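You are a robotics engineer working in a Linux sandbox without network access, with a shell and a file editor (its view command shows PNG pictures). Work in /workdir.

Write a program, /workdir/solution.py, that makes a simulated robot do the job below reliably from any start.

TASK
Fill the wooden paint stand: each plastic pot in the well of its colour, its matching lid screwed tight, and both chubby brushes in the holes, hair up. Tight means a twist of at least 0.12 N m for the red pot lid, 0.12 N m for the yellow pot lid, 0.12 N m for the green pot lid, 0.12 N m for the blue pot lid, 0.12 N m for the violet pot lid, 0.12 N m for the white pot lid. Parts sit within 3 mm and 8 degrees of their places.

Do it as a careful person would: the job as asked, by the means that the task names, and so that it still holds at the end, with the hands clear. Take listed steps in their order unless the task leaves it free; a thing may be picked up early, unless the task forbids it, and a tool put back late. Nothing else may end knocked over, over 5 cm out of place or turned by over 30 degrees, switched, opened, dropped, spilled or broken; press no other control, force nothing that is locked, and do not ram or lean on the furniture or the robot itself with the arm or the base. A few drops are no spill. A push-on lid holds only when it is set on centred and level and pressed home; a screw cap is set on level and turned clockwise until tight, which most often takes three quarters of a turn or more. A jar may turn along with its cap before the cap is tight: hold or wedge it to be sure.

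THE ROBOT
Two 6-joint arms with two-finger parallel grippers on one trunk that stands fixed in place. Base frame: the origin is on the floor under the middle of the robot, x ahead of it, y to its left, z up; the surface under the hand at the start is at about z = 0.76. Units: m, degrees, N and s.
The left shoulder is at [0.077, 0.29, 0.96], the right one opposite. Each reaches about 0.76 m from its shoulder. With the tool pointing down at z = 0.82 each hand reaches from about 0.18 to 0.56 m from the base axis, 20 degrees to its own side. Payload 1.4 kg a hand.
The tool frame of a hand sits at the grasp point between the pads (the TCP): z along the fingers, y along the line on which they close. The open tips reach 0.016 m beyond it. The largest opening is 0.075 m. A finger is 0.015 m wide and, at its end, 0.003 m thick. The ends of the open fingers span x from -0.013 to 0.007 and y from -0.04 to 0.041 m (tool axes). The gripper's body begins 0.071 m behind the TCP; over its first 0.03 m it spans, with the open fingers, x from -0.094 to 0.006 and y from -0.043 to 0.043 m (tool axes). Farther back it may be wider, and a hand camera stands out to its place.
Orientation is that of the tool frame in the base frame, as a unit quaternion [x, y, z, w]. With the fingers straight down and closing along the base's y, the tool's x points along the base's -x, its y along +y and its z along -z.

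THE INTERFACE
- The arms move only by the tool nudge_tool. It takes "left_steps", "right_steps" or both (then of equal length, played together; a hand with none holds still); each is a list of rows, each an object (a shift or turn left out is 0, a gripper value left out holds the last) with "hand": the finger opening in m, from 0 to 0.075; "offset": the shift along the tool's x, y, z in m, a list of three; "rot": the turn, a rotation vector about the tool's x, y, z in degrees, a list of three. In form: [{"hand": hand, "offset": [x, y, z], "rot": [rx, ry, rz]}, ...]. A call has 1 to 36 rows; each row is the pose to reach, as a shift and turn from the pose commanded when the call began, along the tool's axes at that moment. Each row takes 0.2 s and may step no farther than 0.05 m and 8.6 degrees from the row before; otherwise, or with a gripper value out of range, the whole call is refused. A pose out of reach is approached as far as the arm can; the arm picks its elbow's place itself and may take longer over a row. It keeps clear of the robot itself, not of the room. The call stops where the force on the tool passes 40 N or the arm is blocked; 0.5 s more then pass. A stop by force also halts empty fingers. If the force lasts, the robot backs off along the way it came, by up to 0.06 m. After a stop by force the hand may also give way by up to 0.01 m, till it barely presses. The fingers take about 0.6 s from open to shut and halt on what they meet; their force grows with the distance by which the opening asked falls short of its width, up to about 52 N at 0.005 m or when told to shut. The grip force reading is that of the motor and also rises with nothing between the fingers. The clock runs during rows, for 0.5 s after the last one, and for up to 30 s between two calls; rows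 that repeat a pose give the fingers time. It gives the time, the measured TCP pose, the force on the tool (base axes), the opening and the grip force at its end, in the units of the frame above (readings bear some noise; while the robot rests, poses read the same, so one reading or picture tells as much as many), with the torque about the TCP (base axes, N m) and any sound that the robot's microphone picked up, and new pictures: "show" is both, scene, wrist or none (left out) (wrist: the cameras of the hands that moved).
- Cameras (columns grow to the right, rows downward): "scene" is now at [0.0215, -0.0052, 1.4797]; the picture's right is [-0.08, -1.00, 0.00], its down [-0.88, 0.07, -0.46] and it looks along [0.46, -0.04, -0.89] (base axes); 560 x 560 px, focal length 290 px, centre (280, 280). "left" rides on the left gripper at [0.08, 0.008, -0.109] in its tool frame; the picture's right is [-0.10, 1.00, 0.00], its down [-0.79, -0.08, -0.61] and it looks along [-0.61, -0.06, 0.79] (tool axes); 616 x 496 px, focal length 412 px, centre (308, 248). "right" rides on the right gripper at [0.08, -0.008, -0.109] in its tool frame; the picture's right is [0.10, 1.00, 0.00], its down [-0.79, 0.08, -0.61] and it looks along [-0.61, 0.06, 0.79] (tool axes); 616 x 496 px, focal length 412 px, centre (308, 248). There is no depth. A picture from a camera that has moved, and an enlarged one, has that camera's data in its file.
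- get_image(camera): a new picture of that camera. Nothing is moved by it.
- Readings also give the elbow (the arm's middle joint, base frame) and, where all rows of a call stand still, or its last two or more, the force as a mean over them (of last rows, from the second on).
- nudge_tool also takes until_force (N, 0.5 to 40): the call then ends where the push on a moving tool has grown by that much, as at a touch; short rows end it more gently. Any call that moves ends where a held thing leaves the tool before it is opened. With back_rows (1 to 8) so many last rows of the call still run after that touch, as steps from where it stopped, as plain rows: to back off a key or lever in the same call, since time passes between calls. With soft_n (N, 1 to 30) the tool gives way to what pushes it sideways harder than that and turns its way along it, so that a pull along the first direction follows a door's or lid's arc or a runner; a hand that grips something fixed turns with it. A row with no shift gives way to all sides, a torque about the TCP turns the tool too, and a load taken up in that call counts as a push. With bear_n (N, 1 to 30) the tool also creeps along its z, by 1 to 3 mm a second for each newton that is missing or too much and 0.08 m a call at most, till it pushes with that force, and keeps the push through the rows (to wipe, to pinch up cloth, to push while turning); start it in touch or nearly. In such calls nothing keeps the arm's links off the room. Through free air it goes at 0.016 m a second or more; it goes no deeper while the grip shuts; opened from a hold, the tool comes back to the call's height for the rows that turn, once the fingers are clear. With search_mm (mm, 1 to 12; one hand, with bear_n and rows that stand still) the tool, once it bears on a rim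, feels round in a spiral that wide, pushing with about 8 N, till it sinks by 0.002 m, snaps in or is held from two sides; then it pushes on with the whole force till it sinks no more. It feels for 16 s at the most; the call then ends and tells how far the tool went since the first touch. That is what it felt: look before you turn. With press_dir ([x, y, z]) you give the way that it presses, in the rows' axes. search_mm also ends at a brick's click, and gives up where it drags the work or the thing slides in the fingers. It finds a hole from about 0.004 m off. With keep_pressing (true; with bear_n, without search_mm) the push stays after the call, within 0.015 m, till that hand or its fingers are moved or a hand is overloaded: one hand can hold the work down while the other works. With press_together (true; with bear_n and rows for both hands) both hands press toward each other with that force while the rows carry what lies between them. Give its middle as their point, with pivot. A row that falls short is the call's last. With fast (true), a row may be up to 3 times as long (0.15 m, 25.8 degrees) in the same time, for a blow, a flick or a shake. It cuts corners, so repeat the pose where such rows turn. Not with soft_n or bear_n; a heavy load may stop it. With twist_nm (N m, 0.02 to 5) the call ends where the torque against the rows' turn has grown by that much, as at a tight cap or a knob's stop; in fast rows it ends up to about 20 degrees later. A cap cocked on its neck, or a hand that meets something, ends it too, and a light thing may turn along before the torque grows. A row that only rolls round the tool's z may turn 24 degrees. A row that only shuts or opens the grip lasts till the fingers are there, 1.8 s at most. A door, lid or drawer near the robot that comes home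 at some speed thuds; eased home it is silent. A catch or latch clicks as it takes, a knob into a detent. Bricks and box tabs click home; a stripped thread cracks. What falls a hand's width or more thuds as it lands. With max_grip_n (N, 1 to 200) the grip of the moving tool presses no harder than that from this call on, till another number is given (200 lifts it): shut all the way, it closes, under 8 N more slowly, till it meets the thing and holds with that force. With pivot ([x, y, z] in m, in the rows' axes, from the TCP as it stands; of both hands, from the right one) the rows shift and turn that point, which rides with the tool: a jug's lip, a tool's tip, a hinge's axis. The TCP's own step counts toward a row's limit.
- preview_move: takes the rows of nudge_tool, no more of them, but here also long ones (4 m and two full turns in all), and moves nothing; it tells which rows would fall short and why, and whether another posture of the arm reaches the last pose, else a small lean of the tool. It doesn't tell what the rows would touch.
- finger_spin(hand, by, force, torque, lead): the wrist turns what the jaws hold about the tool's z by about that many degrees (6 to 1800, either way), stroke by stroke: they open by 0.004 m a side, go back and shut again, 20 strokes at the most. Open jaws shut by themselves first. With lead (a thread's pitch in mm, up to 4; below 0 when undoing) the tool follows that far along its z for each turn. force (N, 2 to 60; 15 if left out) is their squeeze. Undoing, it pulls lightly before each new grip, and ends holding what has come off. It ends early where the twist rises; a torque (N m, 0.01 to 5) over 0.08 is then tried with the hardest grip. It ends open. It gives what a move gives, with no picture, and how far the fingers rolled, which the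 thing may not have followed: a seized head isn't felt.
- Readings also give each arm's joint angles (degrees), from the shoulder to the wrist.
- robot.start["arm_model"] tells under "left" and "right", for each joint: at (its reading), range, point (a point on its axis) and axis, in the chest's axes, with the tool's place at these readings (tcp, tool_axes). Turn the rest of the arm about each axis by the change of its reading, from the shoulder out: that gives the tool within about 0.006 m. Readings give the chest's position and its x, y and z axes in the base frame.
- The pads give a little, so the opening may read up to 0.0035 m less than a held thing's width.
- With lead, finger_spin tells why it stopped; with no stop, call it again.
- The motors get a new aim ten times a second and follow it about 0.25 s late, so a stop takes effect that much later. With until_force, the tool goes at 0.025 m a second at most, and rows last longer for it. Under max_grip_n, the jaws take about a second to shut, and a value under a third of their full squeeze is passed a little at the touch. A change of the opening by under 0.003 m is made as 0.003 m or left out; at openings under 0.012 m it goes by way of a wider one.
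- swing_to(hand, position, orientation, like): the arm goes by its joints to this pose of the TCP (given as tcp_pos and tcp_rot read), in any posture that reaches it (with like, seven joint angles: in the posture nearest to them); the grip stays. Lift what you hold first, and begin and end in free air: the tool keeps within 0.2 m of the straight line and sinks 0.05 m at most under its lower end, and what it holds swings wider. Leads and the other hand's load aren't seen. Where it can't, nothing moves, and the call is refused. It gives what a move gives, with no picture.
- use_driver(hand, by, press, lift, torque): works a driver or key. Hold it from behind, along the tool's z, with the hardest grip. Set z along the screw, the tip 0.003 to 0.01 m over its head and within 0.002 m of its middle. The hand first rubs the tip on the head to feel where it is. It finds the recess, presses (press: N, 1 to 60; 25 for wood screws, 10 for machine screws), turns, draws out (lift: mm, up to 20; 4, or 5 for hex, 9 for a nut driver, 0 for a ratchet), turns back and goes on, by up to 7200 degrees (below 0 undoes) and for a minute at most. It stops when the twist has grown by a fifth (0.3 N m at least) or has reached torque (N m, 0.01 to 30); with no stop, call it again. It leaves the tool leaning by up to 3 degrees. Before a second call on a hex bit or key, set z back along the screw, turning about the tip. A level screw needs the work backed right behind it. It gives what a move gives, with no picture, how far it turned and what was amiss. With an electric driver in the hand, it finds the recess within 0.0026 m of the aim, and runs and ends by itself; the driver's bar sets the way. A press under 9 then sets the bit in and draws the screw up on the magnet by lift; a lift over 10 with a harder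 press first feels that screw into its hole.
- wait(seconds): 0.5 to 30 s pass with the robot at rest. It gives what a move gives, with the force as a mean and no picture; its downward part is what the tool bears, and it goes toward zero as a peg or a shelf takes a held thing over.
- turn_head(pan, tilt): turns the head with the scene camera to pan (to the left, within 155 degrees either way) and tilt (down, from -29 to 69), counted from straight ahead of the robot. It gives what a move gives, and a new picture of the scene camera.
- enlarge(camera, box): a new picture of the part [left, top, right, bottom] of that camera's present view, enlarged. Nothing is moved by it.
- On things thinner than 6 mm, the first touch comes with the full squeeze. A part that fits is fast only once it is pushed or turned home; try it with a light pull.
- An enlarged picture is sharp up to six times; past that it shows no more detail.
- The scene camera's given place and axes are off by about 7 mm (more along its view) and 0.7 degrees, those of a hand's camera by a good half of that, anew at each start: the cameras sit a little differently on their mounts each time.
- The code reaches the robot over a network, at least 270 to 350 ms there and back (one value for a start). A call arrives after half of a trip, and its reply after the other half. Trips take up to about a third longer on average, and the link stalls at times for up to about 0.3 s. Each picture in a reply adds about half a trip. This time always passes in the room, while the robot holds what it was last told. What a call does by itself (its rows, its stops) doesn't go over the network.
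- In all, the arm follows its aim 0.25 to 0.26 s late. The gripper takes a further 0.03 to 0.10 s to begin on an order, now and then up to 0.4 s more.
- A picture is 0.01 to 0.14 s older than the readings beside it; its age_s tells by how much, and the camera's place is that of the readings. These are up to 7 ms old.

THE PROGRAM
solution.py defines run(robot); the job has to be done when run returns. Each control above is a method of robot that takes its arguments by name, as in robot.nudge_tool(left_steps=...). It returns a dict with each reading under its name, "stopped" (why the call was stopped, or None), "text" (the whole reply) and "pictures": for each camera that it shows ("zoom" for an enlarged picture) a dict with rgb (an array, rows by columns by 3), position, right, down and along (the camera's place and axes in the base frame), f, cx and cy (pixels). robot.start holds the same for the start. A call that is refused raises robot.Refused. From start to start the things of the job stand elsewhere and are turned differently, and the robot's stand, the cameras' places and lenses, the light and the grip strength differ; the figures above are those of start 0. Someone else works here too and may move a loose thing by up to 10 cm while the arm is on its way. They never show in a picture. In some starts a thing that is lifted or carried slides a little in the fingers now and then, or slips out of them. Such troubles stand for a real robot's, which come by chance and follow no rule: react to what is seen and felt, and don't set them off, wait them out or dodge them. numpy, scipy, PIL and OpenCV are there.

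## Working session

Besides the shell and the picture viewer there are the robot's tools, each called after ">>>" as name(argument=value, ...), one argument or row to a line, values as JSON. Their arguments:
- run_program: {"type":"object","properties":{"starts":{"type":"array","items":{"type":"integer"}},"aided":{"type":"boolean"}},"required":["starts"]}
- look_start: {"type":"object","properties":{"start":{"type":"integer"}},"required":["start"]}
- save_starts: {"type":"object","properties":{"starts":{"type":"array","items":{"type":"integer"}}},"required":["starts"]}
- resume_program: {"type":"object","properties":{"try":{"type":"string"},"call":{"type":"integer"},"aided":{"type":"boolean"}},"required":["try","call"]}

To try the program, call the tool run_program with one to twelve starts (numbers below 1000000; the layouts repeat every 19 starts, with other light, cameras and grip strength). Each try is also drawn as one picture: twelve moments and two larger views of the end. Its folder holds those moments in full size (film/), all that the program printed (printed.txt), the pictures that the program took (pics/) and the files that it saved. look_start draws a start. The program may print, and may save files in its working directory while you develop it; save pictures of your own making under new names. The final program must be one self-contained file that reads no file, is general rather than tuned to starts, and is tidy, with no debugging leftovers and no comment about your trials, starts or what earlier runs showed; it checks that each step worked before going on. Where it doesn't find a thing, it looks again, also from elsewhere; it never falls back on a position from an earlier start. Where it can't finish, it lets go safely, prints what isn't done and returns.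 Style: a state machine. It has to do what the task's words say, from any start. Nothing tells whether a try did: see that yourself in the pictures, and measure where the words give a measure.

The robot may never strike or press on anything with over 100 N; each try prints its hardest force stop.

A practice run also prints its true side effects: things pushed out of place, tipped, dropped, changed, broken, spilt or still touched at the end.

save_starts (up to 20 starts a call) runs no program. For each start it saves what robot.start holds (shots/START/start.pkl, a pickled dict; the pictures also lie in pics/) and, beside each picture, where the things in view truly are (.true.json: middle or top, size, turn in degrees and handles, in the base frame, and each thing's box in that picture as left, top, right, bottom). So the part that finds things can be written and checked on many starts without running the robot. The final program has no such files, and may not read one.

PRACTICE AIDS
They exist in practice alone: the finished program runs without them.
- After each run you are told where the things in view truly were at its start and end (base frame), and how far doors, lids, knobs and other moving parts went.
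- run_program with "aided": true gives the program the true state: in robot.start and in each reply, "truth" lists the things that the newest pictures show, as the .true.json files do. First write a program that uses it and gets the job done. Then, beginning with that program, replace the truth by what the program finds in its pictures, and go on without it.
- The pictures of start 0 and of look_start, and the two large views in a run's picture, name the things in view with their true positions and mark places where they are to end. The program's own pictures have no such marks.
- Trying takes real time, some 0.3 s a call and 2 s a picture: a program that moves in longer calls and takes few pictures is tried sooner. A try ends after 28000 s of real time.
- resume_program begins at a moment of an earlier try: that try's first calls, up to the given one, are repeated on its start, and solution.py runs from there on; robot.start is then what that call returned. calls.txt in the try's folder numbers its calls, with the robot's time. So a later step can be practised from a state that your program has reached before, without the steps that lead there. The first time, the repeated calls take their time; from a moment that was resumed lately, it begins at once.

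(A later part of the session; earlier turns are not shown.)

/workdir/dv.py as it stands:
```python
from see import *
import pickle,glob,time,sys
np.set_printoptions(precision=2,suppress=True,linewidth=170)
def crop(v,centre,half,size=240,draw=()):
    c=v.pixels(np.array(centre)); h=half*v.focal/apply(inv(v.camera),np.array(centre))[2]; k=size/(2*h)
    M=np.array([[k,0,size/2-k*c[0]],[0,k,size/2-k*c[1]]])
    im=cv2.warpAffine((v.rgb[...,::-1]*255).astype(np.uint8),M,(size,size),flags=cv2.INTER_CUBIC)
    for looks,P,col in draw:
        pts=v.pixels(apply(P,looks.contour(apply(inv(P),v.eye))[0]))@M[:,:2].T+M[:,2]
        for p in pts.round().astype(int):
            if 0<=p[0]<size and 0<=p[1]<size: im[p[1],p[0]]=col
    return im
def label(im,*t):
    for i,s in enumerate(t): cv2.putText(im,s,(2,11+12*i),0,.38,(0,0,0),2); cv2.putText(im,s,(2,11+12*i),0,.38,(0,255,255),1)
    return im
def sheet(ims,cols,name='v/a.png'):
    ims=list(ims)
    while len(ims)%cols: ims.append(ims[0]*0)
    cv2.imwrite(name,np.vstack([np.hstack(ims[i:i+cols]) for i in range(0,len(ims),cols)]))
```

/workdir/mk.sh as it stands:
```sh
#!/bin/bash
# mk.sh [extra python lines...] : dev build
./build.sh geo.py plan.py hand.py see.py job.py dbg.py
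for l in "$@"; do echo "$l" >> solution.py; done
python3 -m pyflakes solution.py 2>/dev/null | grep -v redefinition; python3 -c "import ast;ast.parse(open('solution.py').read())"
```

```bash
cd /workdir && cat runs/050_start110/log.txt | cut -c1-200
```

```text
#509 set_lid violet t=972 real=0
  #516 rest violet lid 1  [ 302.4 -294.3  772.4] m0.93 err [ 1.  -2.5  0.4] tilt 22/20
  #519 rest violet lid 2  [ 302.8 -295.4  772.9] m0.90 err [ 1.5 -3.7  0.9] tilt 23/20
  #526 take right violet lid grip [-1.2 -0.  11. ] lean 15/0.0 w 35.5
trouble: the right hand, 0 mm open, does not hold the violet lid
#529 recover violet t=1012 real=16
#531 survey violet t=1016 real=17
  INSPECT green jar 0.74 [-1.8  0.5 -0.1] tilt 3.1
  INSPECT red jar 0.70 [-2.4  0.2 -0.1] tilt 2.3
  lost []
#535 stage_pot violet t=1022 real=23
#535 set_lid violet t=1022 real=23
  #539 rest violet lid 1  [ 265.2 -301.1  768. ] m0.86 err [ 0.9 -3.3  2. ] tilt 179/180
  #539 take right violet lid False
  #543 rest violet lid 1  [ 265.4 -300.7  768.3] m0.79 err [ 1.1 -2.9  2.3] tilt 176/180
  #546 rest violet lid 2  [ 266.  -300.2  767.8] m0.77 err [ 1.7 -2.4  1.8] tilt 177/180
  #553 take right violet lid grip [-0.8  0.  12.2] lean -180/-0.0 w 35.1
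  #556 held right violet lid 1  moved [-0.8 -0.4  1.5] 0.7 deg m0.84 err [ 1.2 -2.4 -0.2] tilt 177/180
  #563 held right violet lid 1  moved [ 2.1  0.5 -3.1] 2.2 deg m0.94 err [-1.5 -2.4  1.5] tilt 118/118
  #566 held right violet lid 2  moved [ 1.7 -0.9 -2.4] 2.0 deg m0.75 err [-1.4 -1.   2. ] tilt 118/118
  #573 take left violet lid grip [ 2.7 -0.  13.4] lean -52/-0.0 w 35.7
  #573 met at [  1.   28.4 872.1] axis [ 0.3  0.8 -0.5]
  #580 held left violet lid 1  moved [0.3 0.3 0.9] 1.5 deg m0.90 err [-2. -2.  2.] tilt 120/118
  #584 held left violet lid 1  moved [-0.4 -0.   0.6] 0.2 deg m0.90 err [-0.9 -0.9 -0.7] tilt 1/2
  #586 rest violet pot 1  [283.6 -37.3 780.9] m0.75 err [-1.7  0.4  1.9] tilt 0/0
  #596 INSERT left violet lid True [ 4.3 -5.8 -0.7] tilt 2.0 grip [ 2.6  0.3 14.8] lean -54/0.2 w 35.7 lands 7 beside [0. 0.]
#598 screw_lid violet t=1157 real=103
  #646 held left violet jar 1  moved [-1.2  0.4 -1.1] 0.6 deg m0.80 err [-0.5 -0.9 -1.5] tilt 1/1
not done: violet
not done: yellow
not done: blue
not done: white
not done: chubby brush
not done: chubby brush
glides 10 [1.6 4.4 6.2 6.4]
END #646 t=1265 real=151 done 2 troubles 1
```

```bash
cd /workdir && ./mk.sh "STOP=lambda J,n:sum(J.troubles.values())>9" "MISS={'brush':.5,'lid':.15,'jar':.15}; MAXMISS=[6]"
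```

```text
(no output)
```

>>> run_program(
  starts=[112,113,114,115,116,117,118,119,120,121,122,123],
  aided=true,
)

```text
start 112: the program ran to its end; ended at 3261 s after 1896 calls; force stops 0; side effects: pots brush2 is still touched; picture: runs/051_start112/film.png
truly, at the start (base frame, m): red paint pot middle [0.45, 0.269, 0.787], turned -104.0 degrees; yellow paint pot middle [0.35, 0.405, 0.787], turned -43.0 degrees; green paint pot middle [0.356, 0.266, 0.787], turned -86.0 degrees; blue paint pot middle [0.433, 0.447, 0.787], turned -113.0 degrees; violet paint pot middle [0.281, 0.315, 0.783], turned -23.0 degrees; white paint pot middle [0.35, 0.341, 0.787], turned 49.0 degrees; chubby paintbrush middle [0.41, 0.209, 0.784], turned -79.0 degrees; chubby paintbrush middle [0.384, -0.192, 0.784], turned -90.0 degrees; red pot lid middle [0.342, -0.257, 0.774], turned -90.0 degrees; yellow pot lid middle [0.297, -0.437, 0.771], turned -157.0 degrees; green pot lid middle [0.481, -0.27, 0.772], turned 60.0 degrees; blue pot lid middle [0.342, -0.331, 0.774], turned -90.0 degrees; violet pot lid middle [0.404, -0.243, 0.774], turned -137.0 degrees; white pot lid middle [0.41, -0.328, 0.774], turned 31.0 degrees; paint stand middle [0.415, 0.0, 0.774], turned -90.0 degrees; paint pot board middle [0.388, 0.32, 0.771], turned -79.0 degrees
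truly, at the end (base frame, m): red paint pot middle [0.46, 0.087, 0.794], turned 66.0 degrees; violet paint pot middle [0.46, -0.044, 0.794], turned 11.0 degrees; chubby paintbrush middle [0.41, 0.209, 0.784], turned -79.0 degrees; chubby paintbrush middle [0.451, -0.094, 0.88], turned 170.0 degrees; red pot lid middle [0.46, 0.087, 0.809], turned 155.0 degrees; green pot lid middle [0.461, 0.022, 0.809], turned 132.0 degrees; violet pot lid middle [0.46, -0.044, 0.809], turned 127.0 degrees; paint stand middle [0.415, 0.0, 0.774], turned -90.0 degrees; wide flat paintbrush middle [0.563, -0.119, 0.794], turned 64.0 degrees; mixing cup middle [0.582, -0.086, 0.775], turned -91.0 degrees; violet paint jar middle [0.605, -0.017, 0.779], turned -98.0 degrees; grass painting middle [0.611, -0.001, 0.76], its own corners [[0.537, 0.103, 0.76], [0.54, -0.108, 0.76], [0.688, -0.105, 0.76], [0.687, 0.105, 0.76]], 100% lying open; lid board middle [0.383, -0.306, 0.771], turned -90.0 degrees; spare mixing cup middle [0.61, -0.305, 0.775], turned -50.0 degrees; bottle cap middle [0.57, 0.2, 0.766], turned -90.0 degrees; paint jar lid middle [0.813, -0.045, 0.796], turned -95.0 degrees
trouble: the left arm fell short
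trouble: the left arm fell short
trouble: the left arm fell short
trouble: the left arm fell short
trouble: the left arm fell short
END #1896 t=3261 real=2163 done 6 troubles 10

start 113: the program ran to its end; ended at 3431 s after 1634 calls; force stops 0; side effects: none; picture: runs/051_start113/film.png
truly, at the start (base frame, m): red paint pot middle [0.587, 0.187, 0.779], turned 91.0 degrees; yellow paint pot middle [0.421, 0.398, 0.784], turned -72.0 degrees; green paint pot middle [0.436, 0.225, 0.787], turned -67.0 degrees; blue paint pot middle [0.557, 0.27, 0.787], turned -127.0 degrees; violet paint pot middle [0.426, 0.316, 0.787], turned 91.0 degrees; white paint pot middle [0.531, 0.396, 0.783], turned -68.0 degrees; chubby paintbrush middle [0.462, 0.131, 0.784], turned -92.0 degrees; chubby paintbrush middle [0.46, -0.225, 0.784], turned -92.0 degrees; red pot lid middle [0.479, -0.359, 0.774], turned -145.0 degrees; yellow pot lid middle [0.472, -0.435, 0.774], turned -37.0 degrees; green pot lid middle [0.554, -0.435, 0.771], turned -117.0 degrees; violet pot lid middle [0.386, -0.419, 0.774], turned 160.0 degrees; white pot lid middle [0.392, -0.481, 0.772], turned 169.0 degrees; paint pot board middle [0.467, 0.244, 0.771], turned -92.0 degrees; lid board middle [0.457, -0.335, 0.771], turned -92.0 degrees; paint stand middle [0.515, -0.05, 0.774], turned -90.0 degrees
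truly, at the end (base frame, m): red paint pot middle [0.56, 0.038, 0.794], turned 150.0 degrees; green paint pot middle [0.561, -0.028, 0.794], turned -8.0 degrees; violet paint pot middle [0.561, -0.093, 0.794], turned 151.0 degrees; chubby paintbrush middle [0.556, -0.15, 0.845], turned 65.0 degrees; chubby paintbrush middle [0.486, -0.15, 0.845], turned -132.0 degrees; red pot lid middle [0.56, 0.038, 0.809], turned 153.0 degrees; yellow pot lid middle [0.488, 0.036, 0.809], turned 117.0 degrees; green pot lid middle [0.561, -0.028, 0.809], turned -126.0 degrees; blue pot lid middle [0.488, -0.028, 0.809], turned -29.0 degrees; violet pot lid middle [0.561, -0.093, 0.809], turned 129.0 degrees; white pot lid middle [0.489, -0.093, 0.809], turned 57.0 degrees
truly, parts that move: spare paint drawer slides from 0 (shut) to 320 (open) mm: 0 at the start, 0 to 0 on the way, 0 at the end; pen drawer slides from 0 (shut) to 320 (open) mm: 0 at the start, 0 to 0 on the way, 0 at the end
trouble: something holds the left hand back
trouble: something holds the left hand back
END #1634 t=3428 real=2075 done 8 troubles 2

start 114: the program ran to its end; ended at 3255 s after 1940 calls; force stops 0; side effects: none; picture: runs/051_start114/film.png
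truly, at the start (base frame, m): red paint pot middle [0.444, 0.357, 0.787], turned 78.0 degrees; yellow paint pot middle [0.299, 0.411, 0.778], turned -172.0 degrees; green paint pot middle [0.281, 0.196, 0.783], turned -61.0 degrees; blue paint pot middle [0.451, 0.202, 0.787], turned 30.0 degrees; violet paint pot middle [0.378, 0.202, 0.787], turned 129.0 degrees; white paint pot middle [0.381, 0.393, 0.783], turned 105.0 degrees; chubby paintbrush middle [0.386, 0.127, 0.784], turned -90.0 degrees; chubby paintbrush middle [0.383, -0.238, 0.784], turned -89.0 degrees; red pot lid middle [0.472, -0.318, 0.774], turned -3.0 degrees; yellow pot lid middle [0.413, -0.477, 0.774], turned -79.0 degrees; green pot lid middle [0.392, -0.396, 0.774], turned -107.0 degrees; blue pot lid middle [0.414, -0.3, 0.774], turned -133.0 degrees; violet pot lid middle [0.482, -0.417, 0.772], turned 2.0 degrees; white pot lid middle [0.295, -0.483, 0.771], turned 77.0 degrees; paint stand middle [0.415, -0.05, 0.774], turned -90.0 degrees; lid board middle [0.384, -0.349, 0.771], turned -89.0 degrees
truly, at the end (base frame, m): chubby paintbrush middle [0.455, -0.15, 0.845], turned -110.0 degrees; chubby paintbrush middle [0.385, -0.15, 0.845], turned 1.0 degrees; red pot lid middle [0.46, 0.037, 0.809], turned 95.0 degrees; yellow pot lid middle [0.39, 0.037, 0.809], turned 125.0 degrees; green pot lid middle [0.461, -0.028, 0.809], turned 38.0 degrees; blue pot lid middle [0.389, -0.027, 0.809], turned 93.0 degrees; violet pot lid middle [0.46, -0.093, 0.809], turned -104.0 degrees; white pot lid middle [0.39, -0.093, 0.809], turned 46.0 degrees; lid board middle [0.384, -0.35, 0.771], turned -89.0 degrees
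truly, parts that move: pen drawer slides from 0 (shut) to 320 (open) mm: 0 at the start, 0 to 0 on the way, 0 at the end; spare paint drawer slides from 0 (shut) to 320 (open) mm: 0 at the start, 0 to 0 on the way, 0 at the end
END #1940 t=3253 real=2167 done 8 troubles 0

start 115: the program ran to its end; ended at 2758 s after 1461 calls; force stops 0; side effects: none; picture: runs/051_start115/film.png
truly, at the start (base frame, m): red paint pot middle [0.36, 0.275, 0.787], turned 21.0 degrees; yellow paint pot middle [0.338, 0.183, 0.783], turned -33.0 degrees; green paint pot middle [0.533, 0.249, 0.787], turned 147.0 degrees; blue paint pot middle [0.505, 0.116, 0.787], turned 62.0 degrees; violet paint pot middle [0.462, 0.182, 0.787], turned 8.0 degrees; white paint pot middle [0.445, 0.273, 0.787], turned -117.0 degrees; chubby paintbrush middle [0.441, 0.07, 0.784], turned -91.0 degrees; chubby paintbrush middle [0.435, -0.289, 0.784], turned -90.0 degrees; red pot lid middle [0.413, -0.392, 0.774], turned -15.0 degrees; yellow pot lid middle [0.347, -0.545, 0.771], turned 37.0 degrees; green pot lid middle [0.333, -0.46, 0.771], turned 138.0 degrees; blue pot lid middle [0.499, -0.35, 0.774], turned 95.0 degrees; violet pot lid middle [0.338, -0.395, 0.772], turned -104.0 degrees; white pot lid middle [0.398, -0.485, 0.774], turned -69.0 degrees; lid board middle [0.435, -0.4, 0.771], turned -90.0 degrees; paint stand middle [0.465, -0.1, 0.774], turned -90.0 degrees
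truly, at the end (base frame, m): chubby paintbrush middle [0.505, -0.2, 0.845], turned -70.0 degrees; chubby paintbrush middle [0.435, -0.201, 0.845], turned -78.0 degrees; red pot lid middle [0.51, -0.014, 0.809], turned -77.0 degrees; yellow pot lid middle [0.439, -0.014, 0.809], turned 26.0 degrees; green pot lid middle [0.511, -0.079, 0.809], turned -74.0 degrees; blue pot lid middle [0.439, -0.079, 0.809], turned 43.0 degrees; violet pot lid middle [0.51, -0.144, 0.809], turned -152.0 degrees; white pot lid middle [0.439, -0.143, 0.809], turned -101.0 degrees; lid board middle [0.435, -0.4, 0.771], turned -90.0 degrees
truly, parts that move: spare paint drawer slides from 0 (shut) to 320 (open) mm: 0 at the start, 0 to 0 on the way, 0 at the end; pen drawer slides from 0 (shut) to 320 (open) mm: 0 at the start, 0 to 0 on the way, 0 at the end
END #1461 t=2756 real=1775 done 8 troubles 0

start 116: the program ran to its end; ended at 3008 s after 1482 calls; force stops 0; side effects: none; picture: runs/051_start116/film.png
truly, at the start (base frame, m): red paint pot middle [0.461, 0.356, 0.787], turned 59.0 degrees; yellow paint pot middle [0.359, 0.438, 0.787], turned 10.0 degrees; green paint pot middle [0.318, 0.257, 0.787], turned -175.0 degrees; blue paint pot middle [0.476, 0.289, 0.787], turned 36.0 degrees; violet paint pot middle [0.345, 0.381, 0.787], turned -25.0 degrees; white paint pot middle [0.473, 0.43, 0.787], turned -160.0 degrees; chubby paintbrush middle [0.397, 0.192, 0.784], turned -94.0 degrees; chubby paintbrush middle [0.407, -0.176, 0.784], turned -93.0 degrees; red pot lid middle [0.318, -0.223, 0.774], turned 175.0 degrees; yellow pot lid middle [0.475, -0.428, 0.772], turned 179.0 degrees; green pot lid middle [0.405, -0.241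, 0.774], turned -7.0 degrees; blue pot lid middle [0.432, -0.318, 0.774], turned 113.0 degrees; violet pot lid middle [0.464, -0.257, 0.774], turned 92.0 degrees; white pot lid middle [0.34, -0.403, 0.774], turned 37.0 degrees; paint pot board middle [0.405, 0.305, 0.771], turned -94.0 degrees; paint stand middle [0.415, 0.0, 0.774], turned -90.0 degrees
truly, at the end (base frame, m): red paint pot middle [0.461, 0.087, 0.794], turned 47.0 degrees; yellow paint pot middle [0.389, 0.086, 0.794], turned -57.0 degrees; green paint pot middle [0.46, 0.023, 0.794], turned 169.0 degrees; violet paint pot middle [0.461, -0.042, 0.794], turned 77.0 degrees; chubby paintbrush middle [0.456, -0.1, 0.845], turned 145.0 degrees; chubby paintbrush middle [0.385, -0.1, 0.845], turned -31.0 degrees; red pot lid middle [0.461, 0.087, 0.809], turned 74.0 degrees; yellow pot lid middle [0.389, 0.086, 0.809], turned 122.0 degrees; green pot lid middle [0.46, 0.023, 0.809], turned -135.0 degrees; blue pot lid middle [0.388, 0.022, 0.809], turned 46.0 degrees; violet pot lid middle [0.461, -0.042, 0.809], turned 145.0 degrees; white pot lid middle [0.389, -0.042, 0.809], turned -41.0 degrees
truly, parts that move: spare paint drawer slides from 0 (shut) to 320 (open) mm: 0 at the start, 0 to 0 on the way, 0 at the end; pen drawer slides from 0 (shut) to 320 (open) mm: 0 at the start, 0 to 0 on the way, 0 at the end
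trouble: the violet pot is not seen where it should be
END #1482 t=3006 real=1848 done 8 troubles 1

start 117: the program ran to its end; ended at 2992 s after 1573 calls; force stops 0; side effects: none; picture: runs/051_start117/film.png
truly, at the start (base frame, m): red paint pot middle [0.49, 0.423, 0.783], turned 170.0 degrees; yellow paint pot middle [0.281, 0.308, 0.783], turned 76.0 degrees; green paint pot middle [0.303, 0.464, 0.787], turned -165.0 degrees; blue paint pot middle [0.441, 0.285, 0.787], turned 115.0 degrees; violet paint pot middle [0.395, 0.361, 0.787], turned 4.0 degrees; white paint pot middle [0.484, 0.503, 0.783], turned -86.0 degrees; chubby paintbrush middle [0.385, 0.237, 0.784], turned -90.0 degrees; chubby paintbrush middle [0.379, -0.13, 0.784], turned -87.0 degrees; red pot lid middle [0.357, -0.264, 0.774], turned -80.0 degrees; yellow pot lid middle [0.411, -0.204, 0.774], turned 110.0 degrees; green pot lid middle [0.428, -0.267, 0.774], turned -87.0 degrees; blue pot lid middle [0.288, -0.257, 0.772], turned 32.0 degrees; violet pot lid middle [0.479, -0.179, 0.772], turned 168.0 degrees; white pot lid middle [0.368, -0.325, 0.774], turned -164.0 degrees; paint stand middle [0.415, 0.05, 0.774], turned -90.0 degrees; lid board middle [0.384, -0.241, 0.771], turned -87.0 degrees
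truly, at the end (base frame, m): red paint pot middle [0.46, 0.137, 0.794], turned -20.0 degrees; violet paint pot middle [0.461, 0.007, 0.794], turned 139.0 degrees; white paint pot middle [0.39, 0.007, 0.794], turned -122.0 degrees; chubby paintbrush middle [0.455, -0.05, 0.845], turned -119.0 degrees; chubby paintbrush middle [0.385, -0.05, 0.845], turned -8.0 degrees; red pot lid middle [0.46, 0.137, 0.809], turned 53.0 degrees; yellow pot lid middle [0.39, 0.136, 0.809], turned -146.0 degrees; green pot lid middle [0.459, 0.072, 0.809], turned 33.0 degrees; blue pot lid middle [0.389, 0.073, 0.809], turned -1.0 degrees; violet pot lid middle [0.461, 0.007, 0.809], turned -134.0 degrees; white pot lid middle [0.39, 0.007, 0.809], turned 144.0 degrees; paint pot board middle [0.385, 0.35, 0.771], turned -90.0 degrees
truly, parts that move: pen drawer slides from 0 (shut) to 320 (open) mm: 0 at the start, 0 to 0 on the way, 0 at the end; spare paint drawer slides from 0 (shut) to 320 (open) mm: 0 at the start, 0 to 0 on the way, 0 at the end
trouble: the green lid is not seen where it should be
END #1573 t=2990 real=1892 done 8 troubles 1

start 118: the program ran to its end; ended at 1145 s after 546 calls; force stops 1, the hardest at 40 N; side effects: lid violet is still touched; picture: runs/051_start118/film.png
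truly, at the start (base frame, m): red paint pot middle [0.355, 0.428, 0.778], turned 88.0 degrees; yellow paint pot middle [0.447, 0.48, 0.787], turned -113.0 degrees; green paint pot middle [0.488, 0.306, 0.787], turned 171.0 degrees; blue paint pot middle [0.554, 0.311, 0.787], turned -4.0 degrees; violet paint pot middle [0.509, 0.484, 0.787], turned 169.0 degrees; white paint pot middle [0.393, 0.332, 0.787], turned -170.0 degrees; chubby paintbrush middle [0.462, 0.261, 0.784], turned -97.0 degrees; chubby paintbrush middle [0.485, -0.138, 0.784], turned -93.0 degrees; red pot lid middle [0.394, -0.219, 0.774], turned -176.0 degrees; yellow pot lid middle [0.572, -0.391, 0.77], turned 62.0 degrees; green pot lid middle [0.385, -0.386, 0.771], turned 81.0 degrees; blue pot lid middle [0.46, -0.324, 0.774], turned -169.0 degrees; violet pot lid middle [0.476, -0.182, 0.774], turned -93.0 degrees; white pot lid middle [0.579, -0.269, 0.771], turned 169.0 degrees; paint pot board middle [0.476, 0.374, 0.771], turned -97.0 degrees; lid board middle [0.479, -0.249, 0.771], turned -93.0 degrees
truly, at the end (base frame, m): red paint pot middle [0.561, 0.137, 0.794], turned 49.0 degrees; yellow paint pot middle [0.447, 0.48, 0.787], turned -113.0 degrees; green paint pot middle [0.56, 0.071, 0.794], turned 25.0 degrees; blue paint pot middle [0.554, 0.311, 0.787], turned -4.0 degrees; violet paint pot middle [0.379, -0.041, 0.779], turned 105.0 degrees; white paint pot middle [0.393, 0.332, 0.787], turned -170.0 degrees; chubby paintbrush middle [0.462, 0.261, 0.784], turned -97.0 degrees; chubby paintbrush middle [0.485, -0.138, 0.784], turned -93.0 degrees; red pot lid middle [0.561, 0.137, 0.809], turned -71.0 degrees; green pot lid middle [0.56, 0.071, 0.809],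 turned -147.0 degrees; violet pot lid middle [0.378, -0.041, 0.8], turned -56.0 degrees; paint stand middle [0.515, 0.05, 0.774], turned -90.0 degrees; lid board middle [0.479, -0.249, 0.771], turned -93.0 degrees; wide flat paintbrush middle [0.663, -0.069, 0.794], turned 64.0 degrees; mixing cup middle [0.682, -0.036, 0.775], turned -91.0 degrees; violet paint jar middle [0.705, 0.033, 0.779], turned -98.0 degrees
truly, parts that move: spare paint drawer slides from 0 (shut) to 320 (open) mm: 0 at the start, 0 to 0 on the way, 0 at the end; pen drawer slides from 0 (shut) to 320 (open) mm: 0 at the start, 0 to 0 on the way, 0 at the end
trouble: the right arm stopped in row 7 (right hand): the force on the tool passed its limit at 40 N (the read
line 1961, in snapshot
    arms=[{k:v for k,v in vars(a).items() if k not in('robot','model','load','readings')}|{'errors':a.model.errors,'mount':a.model.nominal_mount,'load':a.load and J.table.things().index(a.load)} for a in J.arms]
                                                                                                                                                                   ~~~~~~~~~~~~~~~~~~~~~~^^^^^^^^
ValueError: <<run_path>.Thing object at 0x7fc5e81ed130> is not in list

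END #546 t=1145 real=875 done 2 troubles 1

start 119: the program ran to its end; ended at 3240 s after 1819 calls; force stops 0; side effects: none; picture: runs/051_start119/film.png
truly, at the start (base frame, m): red paint pot middle [0.235, 0.271, 0.783], turned 1.0 degrees; yellow paint pot middle [0.241, 0.205, 0.783], turned -2.0 degrees; green paint pot middle [0.383, 0.16, 0.787], turned 30.0 degrees; blue paint pot middle [0.259, 0.337, 0.787], turned 16.0 degrees; violet paint pot middle [0.322, 0.28, 0.787], turned -18.0 degrees; white paint pot middle [0.441, 0.341, 0.783], turned -172.0 degrees; chubby paintbrush middle [0.35, 0.105, 0.784], turned -87.0 degrees; chubby paintbrush middle [0.298, -0.289, 0.784], turned -84.0 degrees; red pot lid middle [0.235, -0.38, 0.774], turned -11.0 degrees; yellow pot lid middle [0.34, -0.527, 0.774], turned 129.0 degrees; green pot lid middle [0.375, -0.409, 0.774], turned 1.0 degrees; blue pot lid middle [0.271, -0.431, 0.774], turned -84.0 degrees; violet pot lid middle [0.299, -0.349, 0.774], turned -75.0 degrees; white pot lid middle [0.235, -0.491, 0.774], turned -89.0 degrees; paint stand middle [0.365, -0.1, 0.774], turned -90.0 degrees; lid board middle [0.31, -0.399, 0.771], turned -84.0 degrees
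truly, at the end (base frame, m): yellow paint pot middle [0.341, -0.013, 0.794], turned 147.0 degrees; green paint pot middle [0.411, -0.079, 0.794], turned 51.0 degrees; chubby paintbrush middle [0.406, -0.201, 0.845], turned -120.0 degrees; chubby paintbrush middle [0.336, -0.2, 0.845], turned -9.0 degrees; red pot lid middle [0.411, -0.014, 0.809], turned -66.0 degrees; yellow pot lid middle [0.341, -0.013, 0.809], turned 117.0 degrees; green pot lid middle [0.411, -0.079, 0.809], turned -20.0 degrees; blue pot lid middle [0.34, -0.078, 0.809], turned -114.0 degrees; violet pot lid middle [0.411, -0.144, 0.809], turned 172.0 degrees; white pot lid middle [0.34, -0.144, 0.809], turned 139.0 degrees; lid board middle [0.31, -0.399, 0.771], turned -84.0 degrees; postcard-size canvas board middle [0.515, 0.525, 0.762], turned -95.0 degrees
END #1819 t=3238 real=2034 done 8 troubles 0

start 120: the program ran to its end; ended at 3330 s after 1794 calls; force stops 0; side effects: none; picture: runs/051_start120/film.png
truly, at the start (base frame, m): red paint pot middle [0.579, 0.264, 0.787], turned -115.0 degrees; yellow paint pot middle [0.639, 0.386, 0.783], turned -98.0 degrees; green paint pot middle [0.468, 0.186, 0.787], turned 127.0 degrees; blue paint pot middle [0.58, 0.19, 0.787], turned -88.0 degrees; violet paint pot middle [0.477, 0.272, 0.787], turned 28.0 degrees; white paint pot middle [0.471, 0.334, 0.787], turned 176.0 degrees; chubby paintbrush middle [0.538, 0.123, 0.784], turned -90.0 degrees; chubby paintbrush middle [0.496, -0.234, 0.784], turned -85.0 degrees; red pot lid middle [0.449, -0.325, 0.774], turned -72.0 degrees; yellow pot lid middle [0.502, -0.432, 0.774], turned -66.0 degrees; green pot lid middle [0.525, -0.323, 0.774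], turned 159.0 degrees; blue pot lid middle [0.601, -0.286, 0.771], turned -40.0 degrees; violet pot lid middle [0.435, -0.487, 0.772], turned 81.0 degrees; white pot lid middle [0.611, -0.406, 0.772], turned 65.0 degrees; lid board middle [0.506, -0.345, 0.771], turned -85.0 degrees; paint pot board middle [0.538, 0.236, 0.771], turned -90.0 degrees
truly, at the end (base frame, m): chubby paintbrush middle [0.535, -0.15, 0.845], turned 105.0 degrees; chubby paintbrush middle [0.605, -0.15, 0.845], turned 20.0 degrees; red pot lid middle [0.611, 0.037, 0.809], turned 167.0 degrees; yellow pot lid middle [0.54, 0.036, 0.809], turned -58.0 degrees; green pot lid middle [0.61, -0.028, 0.809], turned 124.0 degrees; blue pot lid middle [0.54, -0.028, 0.809], turned -16.0 degrees; violet pot lid middle [0.61, -0.093, 0.809], turned -98.0 degrees; white pot lid middle [0.539, -0.092, 0.809], turned 46.0 degrees
truly, parts that move: pen drawer slides from 0 (shut) to 320 (open) mm: 0 at the start, 0 to 0 on the way, 0 at the end; spare paint drawer slides from 0 (shut) to 320 (open) mm: 0 at the start, 0 to 0 on the way, 0 at the end
trouble: the left arm fell short
trouble: the left arm fell short
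END #1794 t=3328 real=2089 done 8 troubles 2

start 121: the program ran to its end; ended at 3148 s after 1854 calls; force stops 0; side effects: none; picture: runs/051_start121/film.png
truly, at the start (base frame, m): red paint pot middle [0.396, 0.214, 0.787], turned -42.0 degrees; yellow paint pot middle [0.273, 0.276, 0.779], turned 129.0 degrees; green paint pot middle [0.33, 0.214, 0.787], turned 12.0 degrees; blue paint pot middle [0.369, 0.4, 0.783], turned -24.0 degrees; violet paint pot middle [0.299, 0.352, 0.783], turned 40.0 degrees; white paint pot middle [0.367, 0.338, 0.787], turned -8.0 degrees; chubby paintbrush middle [0.413, 0.134, 0.784], turned -88.0 degrees; chubby paintbrush middle [0.385, -0.239, 0.784], turned -90.0 degrees; red pot lid middle [0.286, -0.386, 0.771], turned -121.0 degrees; yellow pot lid middle [0.407, -0.495, 0.773], turned -21.0 degrees; green pot lid middle [0.485, -0.29, 0.771], turned -165.0 degrees; blue pot lid middle [0.36, -0.311, 0.774], turned -150.0 degrees; violet pot lid middle [0.427, -0.304, 0.774], turned -90.0 degrees; white pot lid middle [0.287, -0.47, 0.772], turned 52.0 degrees; paint pot board middle [0.409, 0.247, 0.771], turned -88.0 degrees; paint stand middle [0.415, -0.05, 0.774], turned -90.0 degrees
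truly, at the end (base frame, m): red paint pot middle [0.459, 0.037, 0.794], turned 49.0 degrees; green paint pot middle [0.461, -0.028, 0.794], turned 6.0 degrees; blue paint pot middle [0.389, -0.028, 0.794], turned -168.0 degrees; violet paint pot middle [0.46, -0.093, 0.794], turned 7.0 degrees; white paint pot middle [0.389, -0.093, 0.794], turned -118.0 degrees; chubby paintbrush middle [0.455, -0.15, 0.845], turned -110.0 degrees; chubby paintbrush middle [0.385, -0.149, 0.845], turned -9.0 degrees; red pot lid middle [0.459, 0.037, 0.809], turned -79.0 degrees; yellow pot lid middle [0.388, 0.037, 0.809], turned -137.0 degrees; green pot lid middle [0.461, -0.028, 0.809], turned 88.0 degrees; blue pot lid middle [0.389, -0.028, 0.809], turned 28.0 degrees; violet pot lid middle [0.46, -0.093, 0.809], turned 162.0 degrees; white pot lid middle [0.389, -0.093, 0.809], turned -83.0 degrees; lid board middle [0.385, -0.35, 0.771], turned -90.0 degrees
truly, parts that move: spare paint drawer slides from 0 (shut) to 320 (open) mm: 0 at the start, 0 to 0 on the way, 0 at the end; pen drawer slides from 0 (shut) to 320 (open) mm: 0 at the start, 0 to 0 on the way, 0 at the end
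END #1854 t=3146 real=2024 done 8 troubles 0

start 122: the program ran to its end; ended at 2979 s after 1517 calls; force stops 0; side effects: none; picture: runs/051_start122/film.png
truly, at the start (base frame, m): red paint pot middle [0.464, 0.209, 0.787], turned -41.0 degrees; yellow paint pot middle [0.448, 0.28, 0.787], turned 71.0 degrees; green paint pot middle [0.383, 0.314, 0.787], turned 67.0 degrees; blue paint pot middle [0.296, 0.208, 0.783], turned 78.0 degrees; violet paint pot middle [0.321, 0.339, 0.787], turned -113.0 degrees; white paint pot middle [0.476, 0.388, 0.787], turned 38.0 degrees; chubby paintbrush middle [0.404, 0.134, 0.784], turned -87.0 degrees; chubby paintbrush middle [0.371, -0.247, 0.784], turned -81.0 degrees; red pot lid middle [0.313, -0.317, 0.774], turned -54.0 degrees; yellow pot lid middle [0.47, -0.452, 0.774], turned 36.0 degrees; green pot lid middle [0.472, -0.274, 0.772], turned -76.0 degrees; blue pot lid middle [0.449, -0.364, 0.774], turned -84.0 degrees; violet pot lid middle [0.375, -0.397, 0.774], turned -11.0 degrees; white pot lid middle [0.311, -0.489, 0.772], turned -97.0 degrees; paint stand middle [0.415, -0.05, 0.774], turned -90.0 degrees; paint pot board middle [0.397, 0.247, 0.771], turned -87.0 degrees
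truly, at the end (base frame, m): violet paint pot middle [0.46, -0.093, 0.794], turned -98.0 degrees; chubby paintbrush middle [0.454, -0.15, 0.845], turned -111.0 degrees; chubby paintbrush middle [0.384, -0.149, 0.845], turned 8.0 degrees; red pot lid middle [0.46, 0.038, 0.809], turned 38.0 degrees; yellow pot lid middle [0.39, 0.038, 0.809], turned -155.0 degrees; green pot lid middle [0.46, -0.027, 0.809], turned 89.0 degrees; blue pot lid middle [0.389, -0.026, 0.809], turned -128.0 degrees; violet pot lid middle [0.46, -0.093, 0.809], turned -56.0 degrees; white pot lid middle [0.388, -0.091, 0.809], turned -172.0 degrees; lid board middle [0.388, -0.357, 0.771], turned -81.0 degrees; paint pot board middle [0.397, 0.247, 0.771], turned -87.0 degrees
truly, parts that move: spare paint drawer slides from 0 (shut) to 320 (open) mm: 0 at the start, 0 to 0 on the way, 0 at the end; pen drawer slides from 0 (shut) to 320 (open) mm: 0 at the start, 0 to 0 on the way, 0 at the end
END #1517 t=2977 real=1881 done 8 troubles 0

start 123: the program ran to its end; ended at 2874 s after 1475 calls; force stops 0; side effects: none; picture: runs/051_start123/film.png
truly, at the start (base frame, m): red paint pot middle [0.487, 0.305, 0.787], turned 167.0 degrees; yellow paint pot middle [0.337, 0.406, 0.783], turned 170.0 degrees; green paint pot middle [0.361, 0.191, 0.787], turned 32.0 degrees; blue paint pot middle [0.46, 0.228, 0.787], turned 84.0 degrees; violet paint pot middle [0.355, 0.291, 0.787], turned 167.0 degrees; white paint pot middle [0.481, 0.393, 0.787], turned -98.0 degrees; chubby paintbrush middle [0.435, 0.147, 0.784], turned -85.0 degrees; chubby paintbrush middle [0.459, -0.266, 0.784], turned -97.0 degrees; red pot lid middle [0.339, -0.429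, 0.771], turned 95.0 degrees; yellow pot lid middle [0.483, -0.391, 0.774], turned 11.0 degrees; green pot lid middle [0.537, -0.425, 0.772], turned 83.0 degrees; blue pot lid middle [0.429, -0.337, 0.774], turned -11.0 degrees; violet pot lid middle [0.351, -0.339, 0.771], turned 96.0 degrees; white pot lid middle [0.53, -0.494, 0.771], turned -39.0 degrees; paint stand middle [0.465, -0.05, 0.774], turned -90.0 degrees; paint pot board middle [0.425, 0.26, 0.771], turned -85.0 degrees
truly, at the end (base frame, m): red paint pot middle [0.511, 0.036, 0.794], turned 80.0 degrees; yellow paint pot middle [0.44, 0.037, 0.794], turned 169.0 degrees; green paint pot middle [0.51, -0.027, 0.794], turned 165.0 degrees; blue paint pot middle [0.438, -0.028, 0.794], turned 172.0 degrees; violet paint pot middle [0.51, -0.093, 0.794], turned -178.0 degrees; white paint pot middle [0.439, -0.093, 0.794], turned -125.0 degrees; chubby paintbrush middle [0.505, -0.15, 0.845], turned -78.0 degrees; chubby paintbrush middle [0.435, -0.151, 0.845], turned -29.0 degrees; red pot lid middle [0.511, 0.036, 0.809], turned -47.0 degrees; yellow pot lid middle [0.44, 0.037, 0.809], turned -38.0 degrees; green pot lid middle [0.51, -0.027, 0.809], turned 164.0 degrees; blue pot lid middle [0.438, -0.028, 0.809], turned -14.0 degrees; violet pot lid middle [0.51, -0.093, 0.809], turned 20.0 degrees; white pot lid middle [0.439, -0.093, 0.809], turned -74.0 degrees; lid board middle [0.446, -0.379, 0.771], turned -98.0 degrees
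truly, parts that move: spare paint drawer slides from 0 (shut) to 320 (open) mm: 0 at the start, 0 to 0 on the way, 0 at the end; pen drawer slides from 0 (shut) to 320 (open) mm: 0 at the start, 0 to 0 on the way, 0 at the end
trouble: the right arm fell short
END #1475 t=2872 real=1817 done 8 troubles 1
```

```bash
cd /workdir && awk '/plant_brush/{f=1} f' runs/051_start112/log.txt | cut -c1-330 | head -60; echo; tail -32 runs/051_start118/log.txt | cut -c1-250
```

```text
#1750 plant_brush chubby brush t=2903 real=1955
  #1755 rest chubby brush 1  [ 383.1 -195.7  784.2] m0.56 err [ 0.1 -4.8  0.2] tilt 91/90
  #1758 rest chubby brush 2  [ 381.7 -193.9  785. ] m0.74 err [-1.3 -3.   1. ] tilt 90/90
  #1765 take right chubby brush grip [40.9  0.  11. ] lean -82/0.0 w 10.2
  #1775 anchor [ 0.3 -0.6 -2.9] [ 0.  -0.  -0.5]
  #1779 anchor [-1.1 -2.4 -2. ] [-0.   0.1 -0.4]
  #1781 held right chubby brush 2  moved [ 5.  -2.3  2.6] 0.7 deg m0.80 err [ 0.5  0.3 -1.4] tilt 1/1
  MISS [5.8 0.7]
  #1793 LAG right cmd [ 444.5 -110.8  881.4] read [445.6 -92.5 918.9] deg [-3.3 -5.4 -3.4] q [  9.7  22.2 136.8 -55.9 -61.5 -18.1]
  #1794 LAG right cmd [ 444.5 -110.8  881.4] read [447.3 -89.9 919. ] deg [-3.6 -5.3 -4.5] q [ 10.1  22.4 136.3 -55.4 -61.4 -19.3]
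  #1795 LAG right cmd [ 445.8 -103.   891. ] read [446.8 -87.3 920. ] deg [-2.8 -3.6 -3.6] q [ 10.1  26.6 138.2 -70.3 -61.2 -10.7]
  #1796 INSERT right chubby brush False [-1.5  8.1 36.9] tilt 0.3 grip [45.9 -2.3 13.5] lean -82/-0.3 w 10.2 lands 6 beside [5.8 0.7]
  #1803 anchor [-0.  -0.4 -2.8] [ 0.  -0.  -0.4]
  #1806 anchor [ 0.3  0.9 -2.1] [-0.1  0.2 -0.2]
  #1808 held right chubby brush 2  moved [ 0.1 -0.2 -4.2] 5.6 deg m0.88 err [ 0.6 -0.1 -1.5] tilt 5/5
  #1815 anchor [ 0.8 -0.3 -3.6] [ 0.  -0.1 -0.5]
  #1818 anchor [-0.1  1.1 -2.4] [-0.   0.4 -0.2]
  #1820 held right chubby brush 2  moved [ 0.7 -0.1 -0.1] 0.1 deg m0.81 err [ 0.8  0.5 -1.2] tilt 0/0
  MISS [-4.3 -2.7]
  #1829 LAG right cmd [ 444.3 -121.5  880.3] read [ 442.3 -102.1  917.9] deg [-4.4 -4.9 -4.4] q [  7.2  27.4 139.  -72.8 -65.7 -10.9]
  #1830 LAG right cmd [ 444.3 -121.5  880.1] read [ 442.7 -100.1  917.7] deg [-4.7 -5.  -5.3] q [  7.5  27.5 138.8 -72.5 -65.8 -12. ]
  #1831 LAG right cmd [ 444.6 -115.5  891.1] read [ 442.9 -101.1  919.4] deg [-3.4 -3.  -3.8] q [  7.1  32.7 139.6 -88.6 -64.9  -1.6]
  #1832 INSERT right chubby brush False [-0.7 -5.  37.1] tilt 0.5 grip [46.7 -2.6  9.2] lean -87/-0.1 w 10.2 lands 4 beside [-4.3 -2.7]
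  #1839 anchor [ 0.8 -0.8 -3.5] [ 0.  -0.1 -0.6]
  #1842 anchor [ 0.2  1.  -2.4] [-0.1  0.2 -0.3]
  #1844 held right chubby brush 2  moved [-0.2  0.2 -3.4] 4.2 deg m0.83 err [ 1.4  0.1 -1.3] tilt 4/4
  #1850 held right chubby brush 1  moved [-4.9  1.6 -1.2] 3.7 deg m0.81 err [-1.7 -0.9  3.7] tilt 56/60
  #1854 held right chubby brush 2  moved [-3.   5.8  0. ] 0.8 deg m0.62 err [-3.2 -1.8 -1.1] tilt 60/60
  #1861 take left chubby brush grip [-1.3  0.   6.5] lean 53/0.0 w 10.7
  #1861 met at [-62.5  38.3 869.5] axis [-0.7  0.5  0.5]
  #1873 anchor [ 4.4 -2.2 -0.9] [ 0.2  0.2 -0.3]
  #1876 anchor [ 3.3 -2.2 -1.4] [ 0.3  0.1 -0.3]
  #1877 held left chubby brush 2  moved [0.8 0.5 2.2] 0.6 deg m0.76 err [ 0.3  0.5 -1.6] tilt 1/0
  #1883 INSERT left chubby brush True [-0.9  0.8 -0. ] tilt 0.9 grip [-0.4  0.5  8.6] lean 53/0.3 w 10.9 lands 5 beside [0. 2.]
  #1887 anchor [ 1.5 -1.6 -0.2] [ 0.1  0.  -0.3]
  #1888 SAYS nudge_tool right hand out of reach, approached as far as the arm can: row 16 (row 16: joint 4 at its end (1 is at the shoulder); short by 0.006 m and 4.0 degrees)
trouble: the right arm fell short
#1888 recover chubby brush t=3251 real=2155
#1888 survey chubby brush t=3251 real=2155
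  #1889 SAYS nudge_tool left hand out of reach, approached as far as the arm can: row 4 (row 4: the arm would meet the other arm; short by 0.014 m and 0.0 degrees) | the left forearm leant on something, up to 7 N
trouble: the left arm fell short
#1889 recover chubby brush t=3253 real=2156
#1889 survey chubby brush t=3253 real=2156
  #1890 SAYS nudge_tool left hand out of reach, approached as far as the arm can: row 1 (row 1: the arm would meet the other arm; short by 0.012 m and 0.0 degrees) | the left forearm leant on something, up to 4 N
trouble: the left arm fell short
#1890 recover chubby brush t=3254 real=2157
#1890 survey chubby brush t=3254 real=2157
  #1891 SAYS nudge_tool left hand out of reach, approached as far as the arm can: row 1 (row 1: the arm would meet the other arm; short by 0.011 m and 0.0 degrees) | the left forearm leant on something, up to 4 N
trouble: the left arm fell short
#1891 recover chubby brush t=3255 real=2158
#1891 survey chubby brush t=3255 real=2158
  #1892 SAYS nudge_tool left hand out of reach, approached as far as the arm can: row 1 (row 1: the arm would meet the other arm; short by 0.011 m and 0.0 degrees) | the left forearm leant on something, up to 4 N
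trouble: the left arm fell short
#1892 recover chubby brush t=3256 real=2159
#1892 survey chubby brush t=3256 real=2159
  #1893 SAYS nudge_tool left hand out of reach, approached as far as the arm can: row 1 (row 1: the arm would meet the other arm; short by 0.012 m and 0.0 degrees) | the left forearm leant on something, up to 4 N
trouble: the left arm fell short
#1893 recover chubby brush t=3258 real=2160
#1893 survey chubby brush t=3258 real=2160
  #1894 SAYS nudge_tool left hand out of reach, approached as far as the arm can: row 1 (row 1: the arm would meet the other arm; short by 0.012 m and 0.0 degrees) | the left forearm leant on something, up to 4 N

  #482 take left violet pot grip [0.6 0.  5.9] lean -0/-0.0 w 34.3
  #485 held left violet pot 1  moved [-1.1  0.3  1.9] 0.6 deg m0.95 err [0.5 2.1 3.2] tilt 1/1
  #489 held left violet pot 1  moved [-0.3 -0.   0.5] 0.0 deg m0.90 err [-0.8  0.   0.2] tilt 0/1
  #495 down left [363.5 -37.4 779. ]
#495 set_lid violet t=1052 real=825
  #502 rest violet lid 1  [ 461.4 -181.   773.1] m0.97 err [ 0.6 -2.2 -0.9] tilt 0/0
  #505 rest violet lid 2  [ 461.3 -180.3  771.7] m0.96 err [ 0.5 -1.4 -2.3] tilt 0/0
  #512 take right violet lid grip [-0.1 -0.  13. ] lean -0/0.0 w 35.5
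  #515 held right violet lid 1  moved [-0.2  0.6 -0.4] 1.9 deg m0.94 err [ 2.1 -1.1 -1.7] tilt 2/1
  #518 held right violet lid 1  moved [-0.   0.   0.1] 0.4 deg m0.89 err [ 0.8  1.4 -1.9] tilt 0/2
  #520 rest violet pot 1  [365.1 -36.2 780.4] m0.71 err [1.3 0.6 1.4] tilt 0/0
  MISS [-4.4 -1.1]
  #529 INSERT right violet lid True [-3.   3.2  2.7] tilt 0.6 grip [-0.3  0.7 12.7] lean -2/0.1 w 35.5 lands 6 beside [-4.4 -1.1]
#531 screw_lid violet t=1116 real=863
  #546 SAYS nudge_tool stops so far: 1, the hardest at 40 N | stopped in row 7 (right hand): the force on the tool passed its limit at 40 N (the readings are from after the stop); the commanded pose is now the measured one
trouble: the right arm stopped in row 7 (right hand): the force on the tool passed its limit at 40 N (the readings are from after the stop); the commanded pose is now the measured one
Traceback (most recent call last):
  File "solution.py", line 1998, in run
    try: J.run(getattr(J,(PRE and PRE(J) or state).__name__))
         ~~~~~^^^^^^^^^^^^^^^^^^^^^^^^^^^^^^^^^^^^^^^^^^^^^^^
  File "solution.py", line 1877, in run
    state = state()
  File "solution.py", line 1988, in g
    if name!='choose': snapshot(J,g); print('#%d %s %s t=%.0f real=%.0f'%(J.robot.n,name,J.task or '',J.arms[0].readings['time'],time.time()-t0))
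                       ~~~~~~~~^^^^^
  File "solution.py", line 1961, in snapshot
    arms=[{k:v for k,v in vars(a).items() if k not in('robot','model','load','readings')}|{'errors':a.model.errors,'mount':a.model.nominal_mount,'load':a.load and J.table.things().index(a.load)} for a in J.arms]
                                                                                                                                                                   ~~~~~~~~~~~~~~~~~~~~~~^^^^^^^^
ValueError: <<run_path>.Thing object at 0x7fc5e81ed130> is not in list

glides 39 [2.7 4.3 5.9 6.4]
END #546 t=1145 real=875 done 2 troubles 1
```

```bash
cd /workdir && grep -h "glides" runs/051_*/log.txt; grep -H GLIDE runs/051_*/log.txt | cut -c6-200; grep -H -B3 "^trouble" runs/051_start1{13,20,23}/log.txt | cut -c6-330
```

```text
glides 98 [2.5 4.4 6.1 6.1]
glides 127 [ 2.7  4.6 14.  16.8]
glides 96 [2.4 4.6 6.3 7.1]
glides 99 [2.6 4.7 8.3 9. ]
glides 113 [2.6 4.3 7.  8.9]
glides 111 [2.5 4.6 5.9 6.1]
glides 39 [2.7 4.3 5.9 6.4]
glides 109 [2.3 4.1 7.  8.3]
glides 131 [ 3.   5.4  9.  11.2]
glides 92 [2.3 4.2 5.8 6.2]
glides 105 [2.4 4.3 5.3 6. ]
glides 97 [2.6 5.1 6.9 7.3]
051_start113/log.txt:  #1244 GLIDE left worst [ -1.8   2.1 -16.5] of [ 9.  16.8]
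051_start113/log.txt:  #1298 GLIDE left worst [  3.8   0.6 -14.6] of [ 8.2 15.1]
051_start113/log.txt:  #1362 GLIDE left worst [  1.4   0.1 -10.8] of [ 8.4  9.4 10.9]
051_start115/log.txt:  #1312 GLIDE left worst [-2.   2.  -8.6] of [9.  0.7]
051_start115/log.txt:  #1344 GLIDE left worst [-0.2 -0.7  8.3] of [5.3 8.3 1.8]
051_start116/log.txt:  #1214 GLIDE left worst [-1.4  1.1 -8.7] of [8.7 8.9]
051_start119/log.txt:  #1717 GLIDE left worst [ 1.1 -0.3  8.3] of [8.3 1. ]
051_start120/log.txt:  #315 GLIDE left worst [ -2.1   0.4 -11. ] of [11.2  2.3  0.6  1.2  1.3  0.3]
051_start120/log.txt:  #1608 GLIDE left worst [ 0.8 -0.9  9.4] of [4.5 9.5 0.9]
051_start113/log.txt-  #1239 held right white jar 1  moved [ 0.8  0.4 -2. ] 2.6 deg m0.65 err [ 0.9 -1.8 -0.4] tilt 87/88
051_start113/log.txt-  #1242 held right white jar 2  moved [ 1.4 -0.5 -1.3] 2.7 deg m0.62 err [ 1.9 -1.3 -0.2] tilt 88/88
051_start113/log.txt-  #1244 GLIDE left worst [ -1.8   2.1 -16.5] of [ 9.  16.8]
051_start113/log.txt:trouble: something holds the left hand back

051_start113/log.txt-  #1293 held right white jar 1  moved [-1.5  0.6 -0.5] 2.0 deg m0.68 err [-0.5 -2.1 -0.2] tilt 88/88
051_start113/log.txt-  #1296 held right white jar 2  moved [ 0.4 -0.6  0.3] 3.2 deg m0.69 err [ 1.7 -1.5 -0.7] tilt 87/88
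051_start113/log.txt-  #1298 GLIDE left worst [  3.8   0.6 -14.6] of [ 8.2 15.1]
051_start113/log.txt:trouble: something holds the left hand back

051_start120/log.txt-  #1716 held right chubby brush 2  moved [-2.9  1.2 -2.1] 4.1 deg m0.72 err [ 1.1  0.1 -1.7] tilt 4/4
051_start120/log.txt-  #1723 anchor [ 3.   2.7 -0.3] [-0.1  0.   0.4]
051_start120/log.txt-  #1725 SAYS nudge_tool left hand out of reach, approached as far as the arm can: row 1 (row 1: the arm would meet the other arm; short by 0.005 m and 2.0 degrees)
051_start120/log.txt:trouble: the left arm fell short

051_start120/log.txt-#1732 plant_brush chubby brush t=3168 real=2003
051_start120/log.txt-  #1740 anchor [2.5 3.1 0.6] [0.  0.  0.4]
051_start120/log.txt-  #1742 SAYS nudge_tool left hand out of reach, approached as far as the arm can: row 1 (row 1: the arm would meet the other arm; short by 0.006 m and 2.0 degrees)
051_start120/log.txt:trouble: the left arm fell short

051_start123/log.txt-  #1393 take left chubby brush grip [40.   0.  11.4] lean -82/-0.0 w 10.1
051_start123/log.txt-  #1393 met at [-122.5    3.1  867.2] axis [0.9 0.  0.5]
051_start123/log.txt-  #1395 SAYS nudge_tool right hand out of reach, approached as far as the arm can: row 6 (row 6: the arm would meet the robot's body; short by 0.004 m and 0.0 degrees)
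051_start123/log.txt:trouble: the right arm fell short
```

```bash
cd /workdir && grep -H -E "leant|would meet|out of reach" runs/04[4-9]_*/log.txt runs/051_*/log.txt | grep -v "051_start112" | cut -c6-260; python3 rv.py 051_start112 1870-1895; ls runs/051_start112/film
```

```text
049_start105/log.txt:  #1509 SAYS nudge_tool right hand out of reach, approached as far as the arm can: row 13 (row 13: the arm would meet the other arm; short by 0.003 m and 2.0 degrees)
051_start120/log.txt:  #1725 SAYS nudge_tool left hand out of reach, approached as far as the arm can: row 1 (row 1: the arm would meet the other arm; short by 0.005 m and 2.0 degrees)
051_start120/log.txt:  #1742 SAYS nudge_tool left hand out of reach, approached as far as the arm can: row 1 (row 1: the arm would meet the other arm; short by 0.006 m and 2.0 degrees)
051_start123/log.txt:  #1395 SAYS nudge_tool right hand out of reach, approached as far as the arm can: row 6 (row 6: the arm would meet the robot's body; short by 0.004 m and 0.0 degrees)
00_0s.png
01_87s.png
02_156s.png
03_325s.png
04_499s.png
05_762s.png
06_1039s.png
07_1285s.png
08_1580s.png
09_2159s.png
10_2654s.png
11_3261s.png
```

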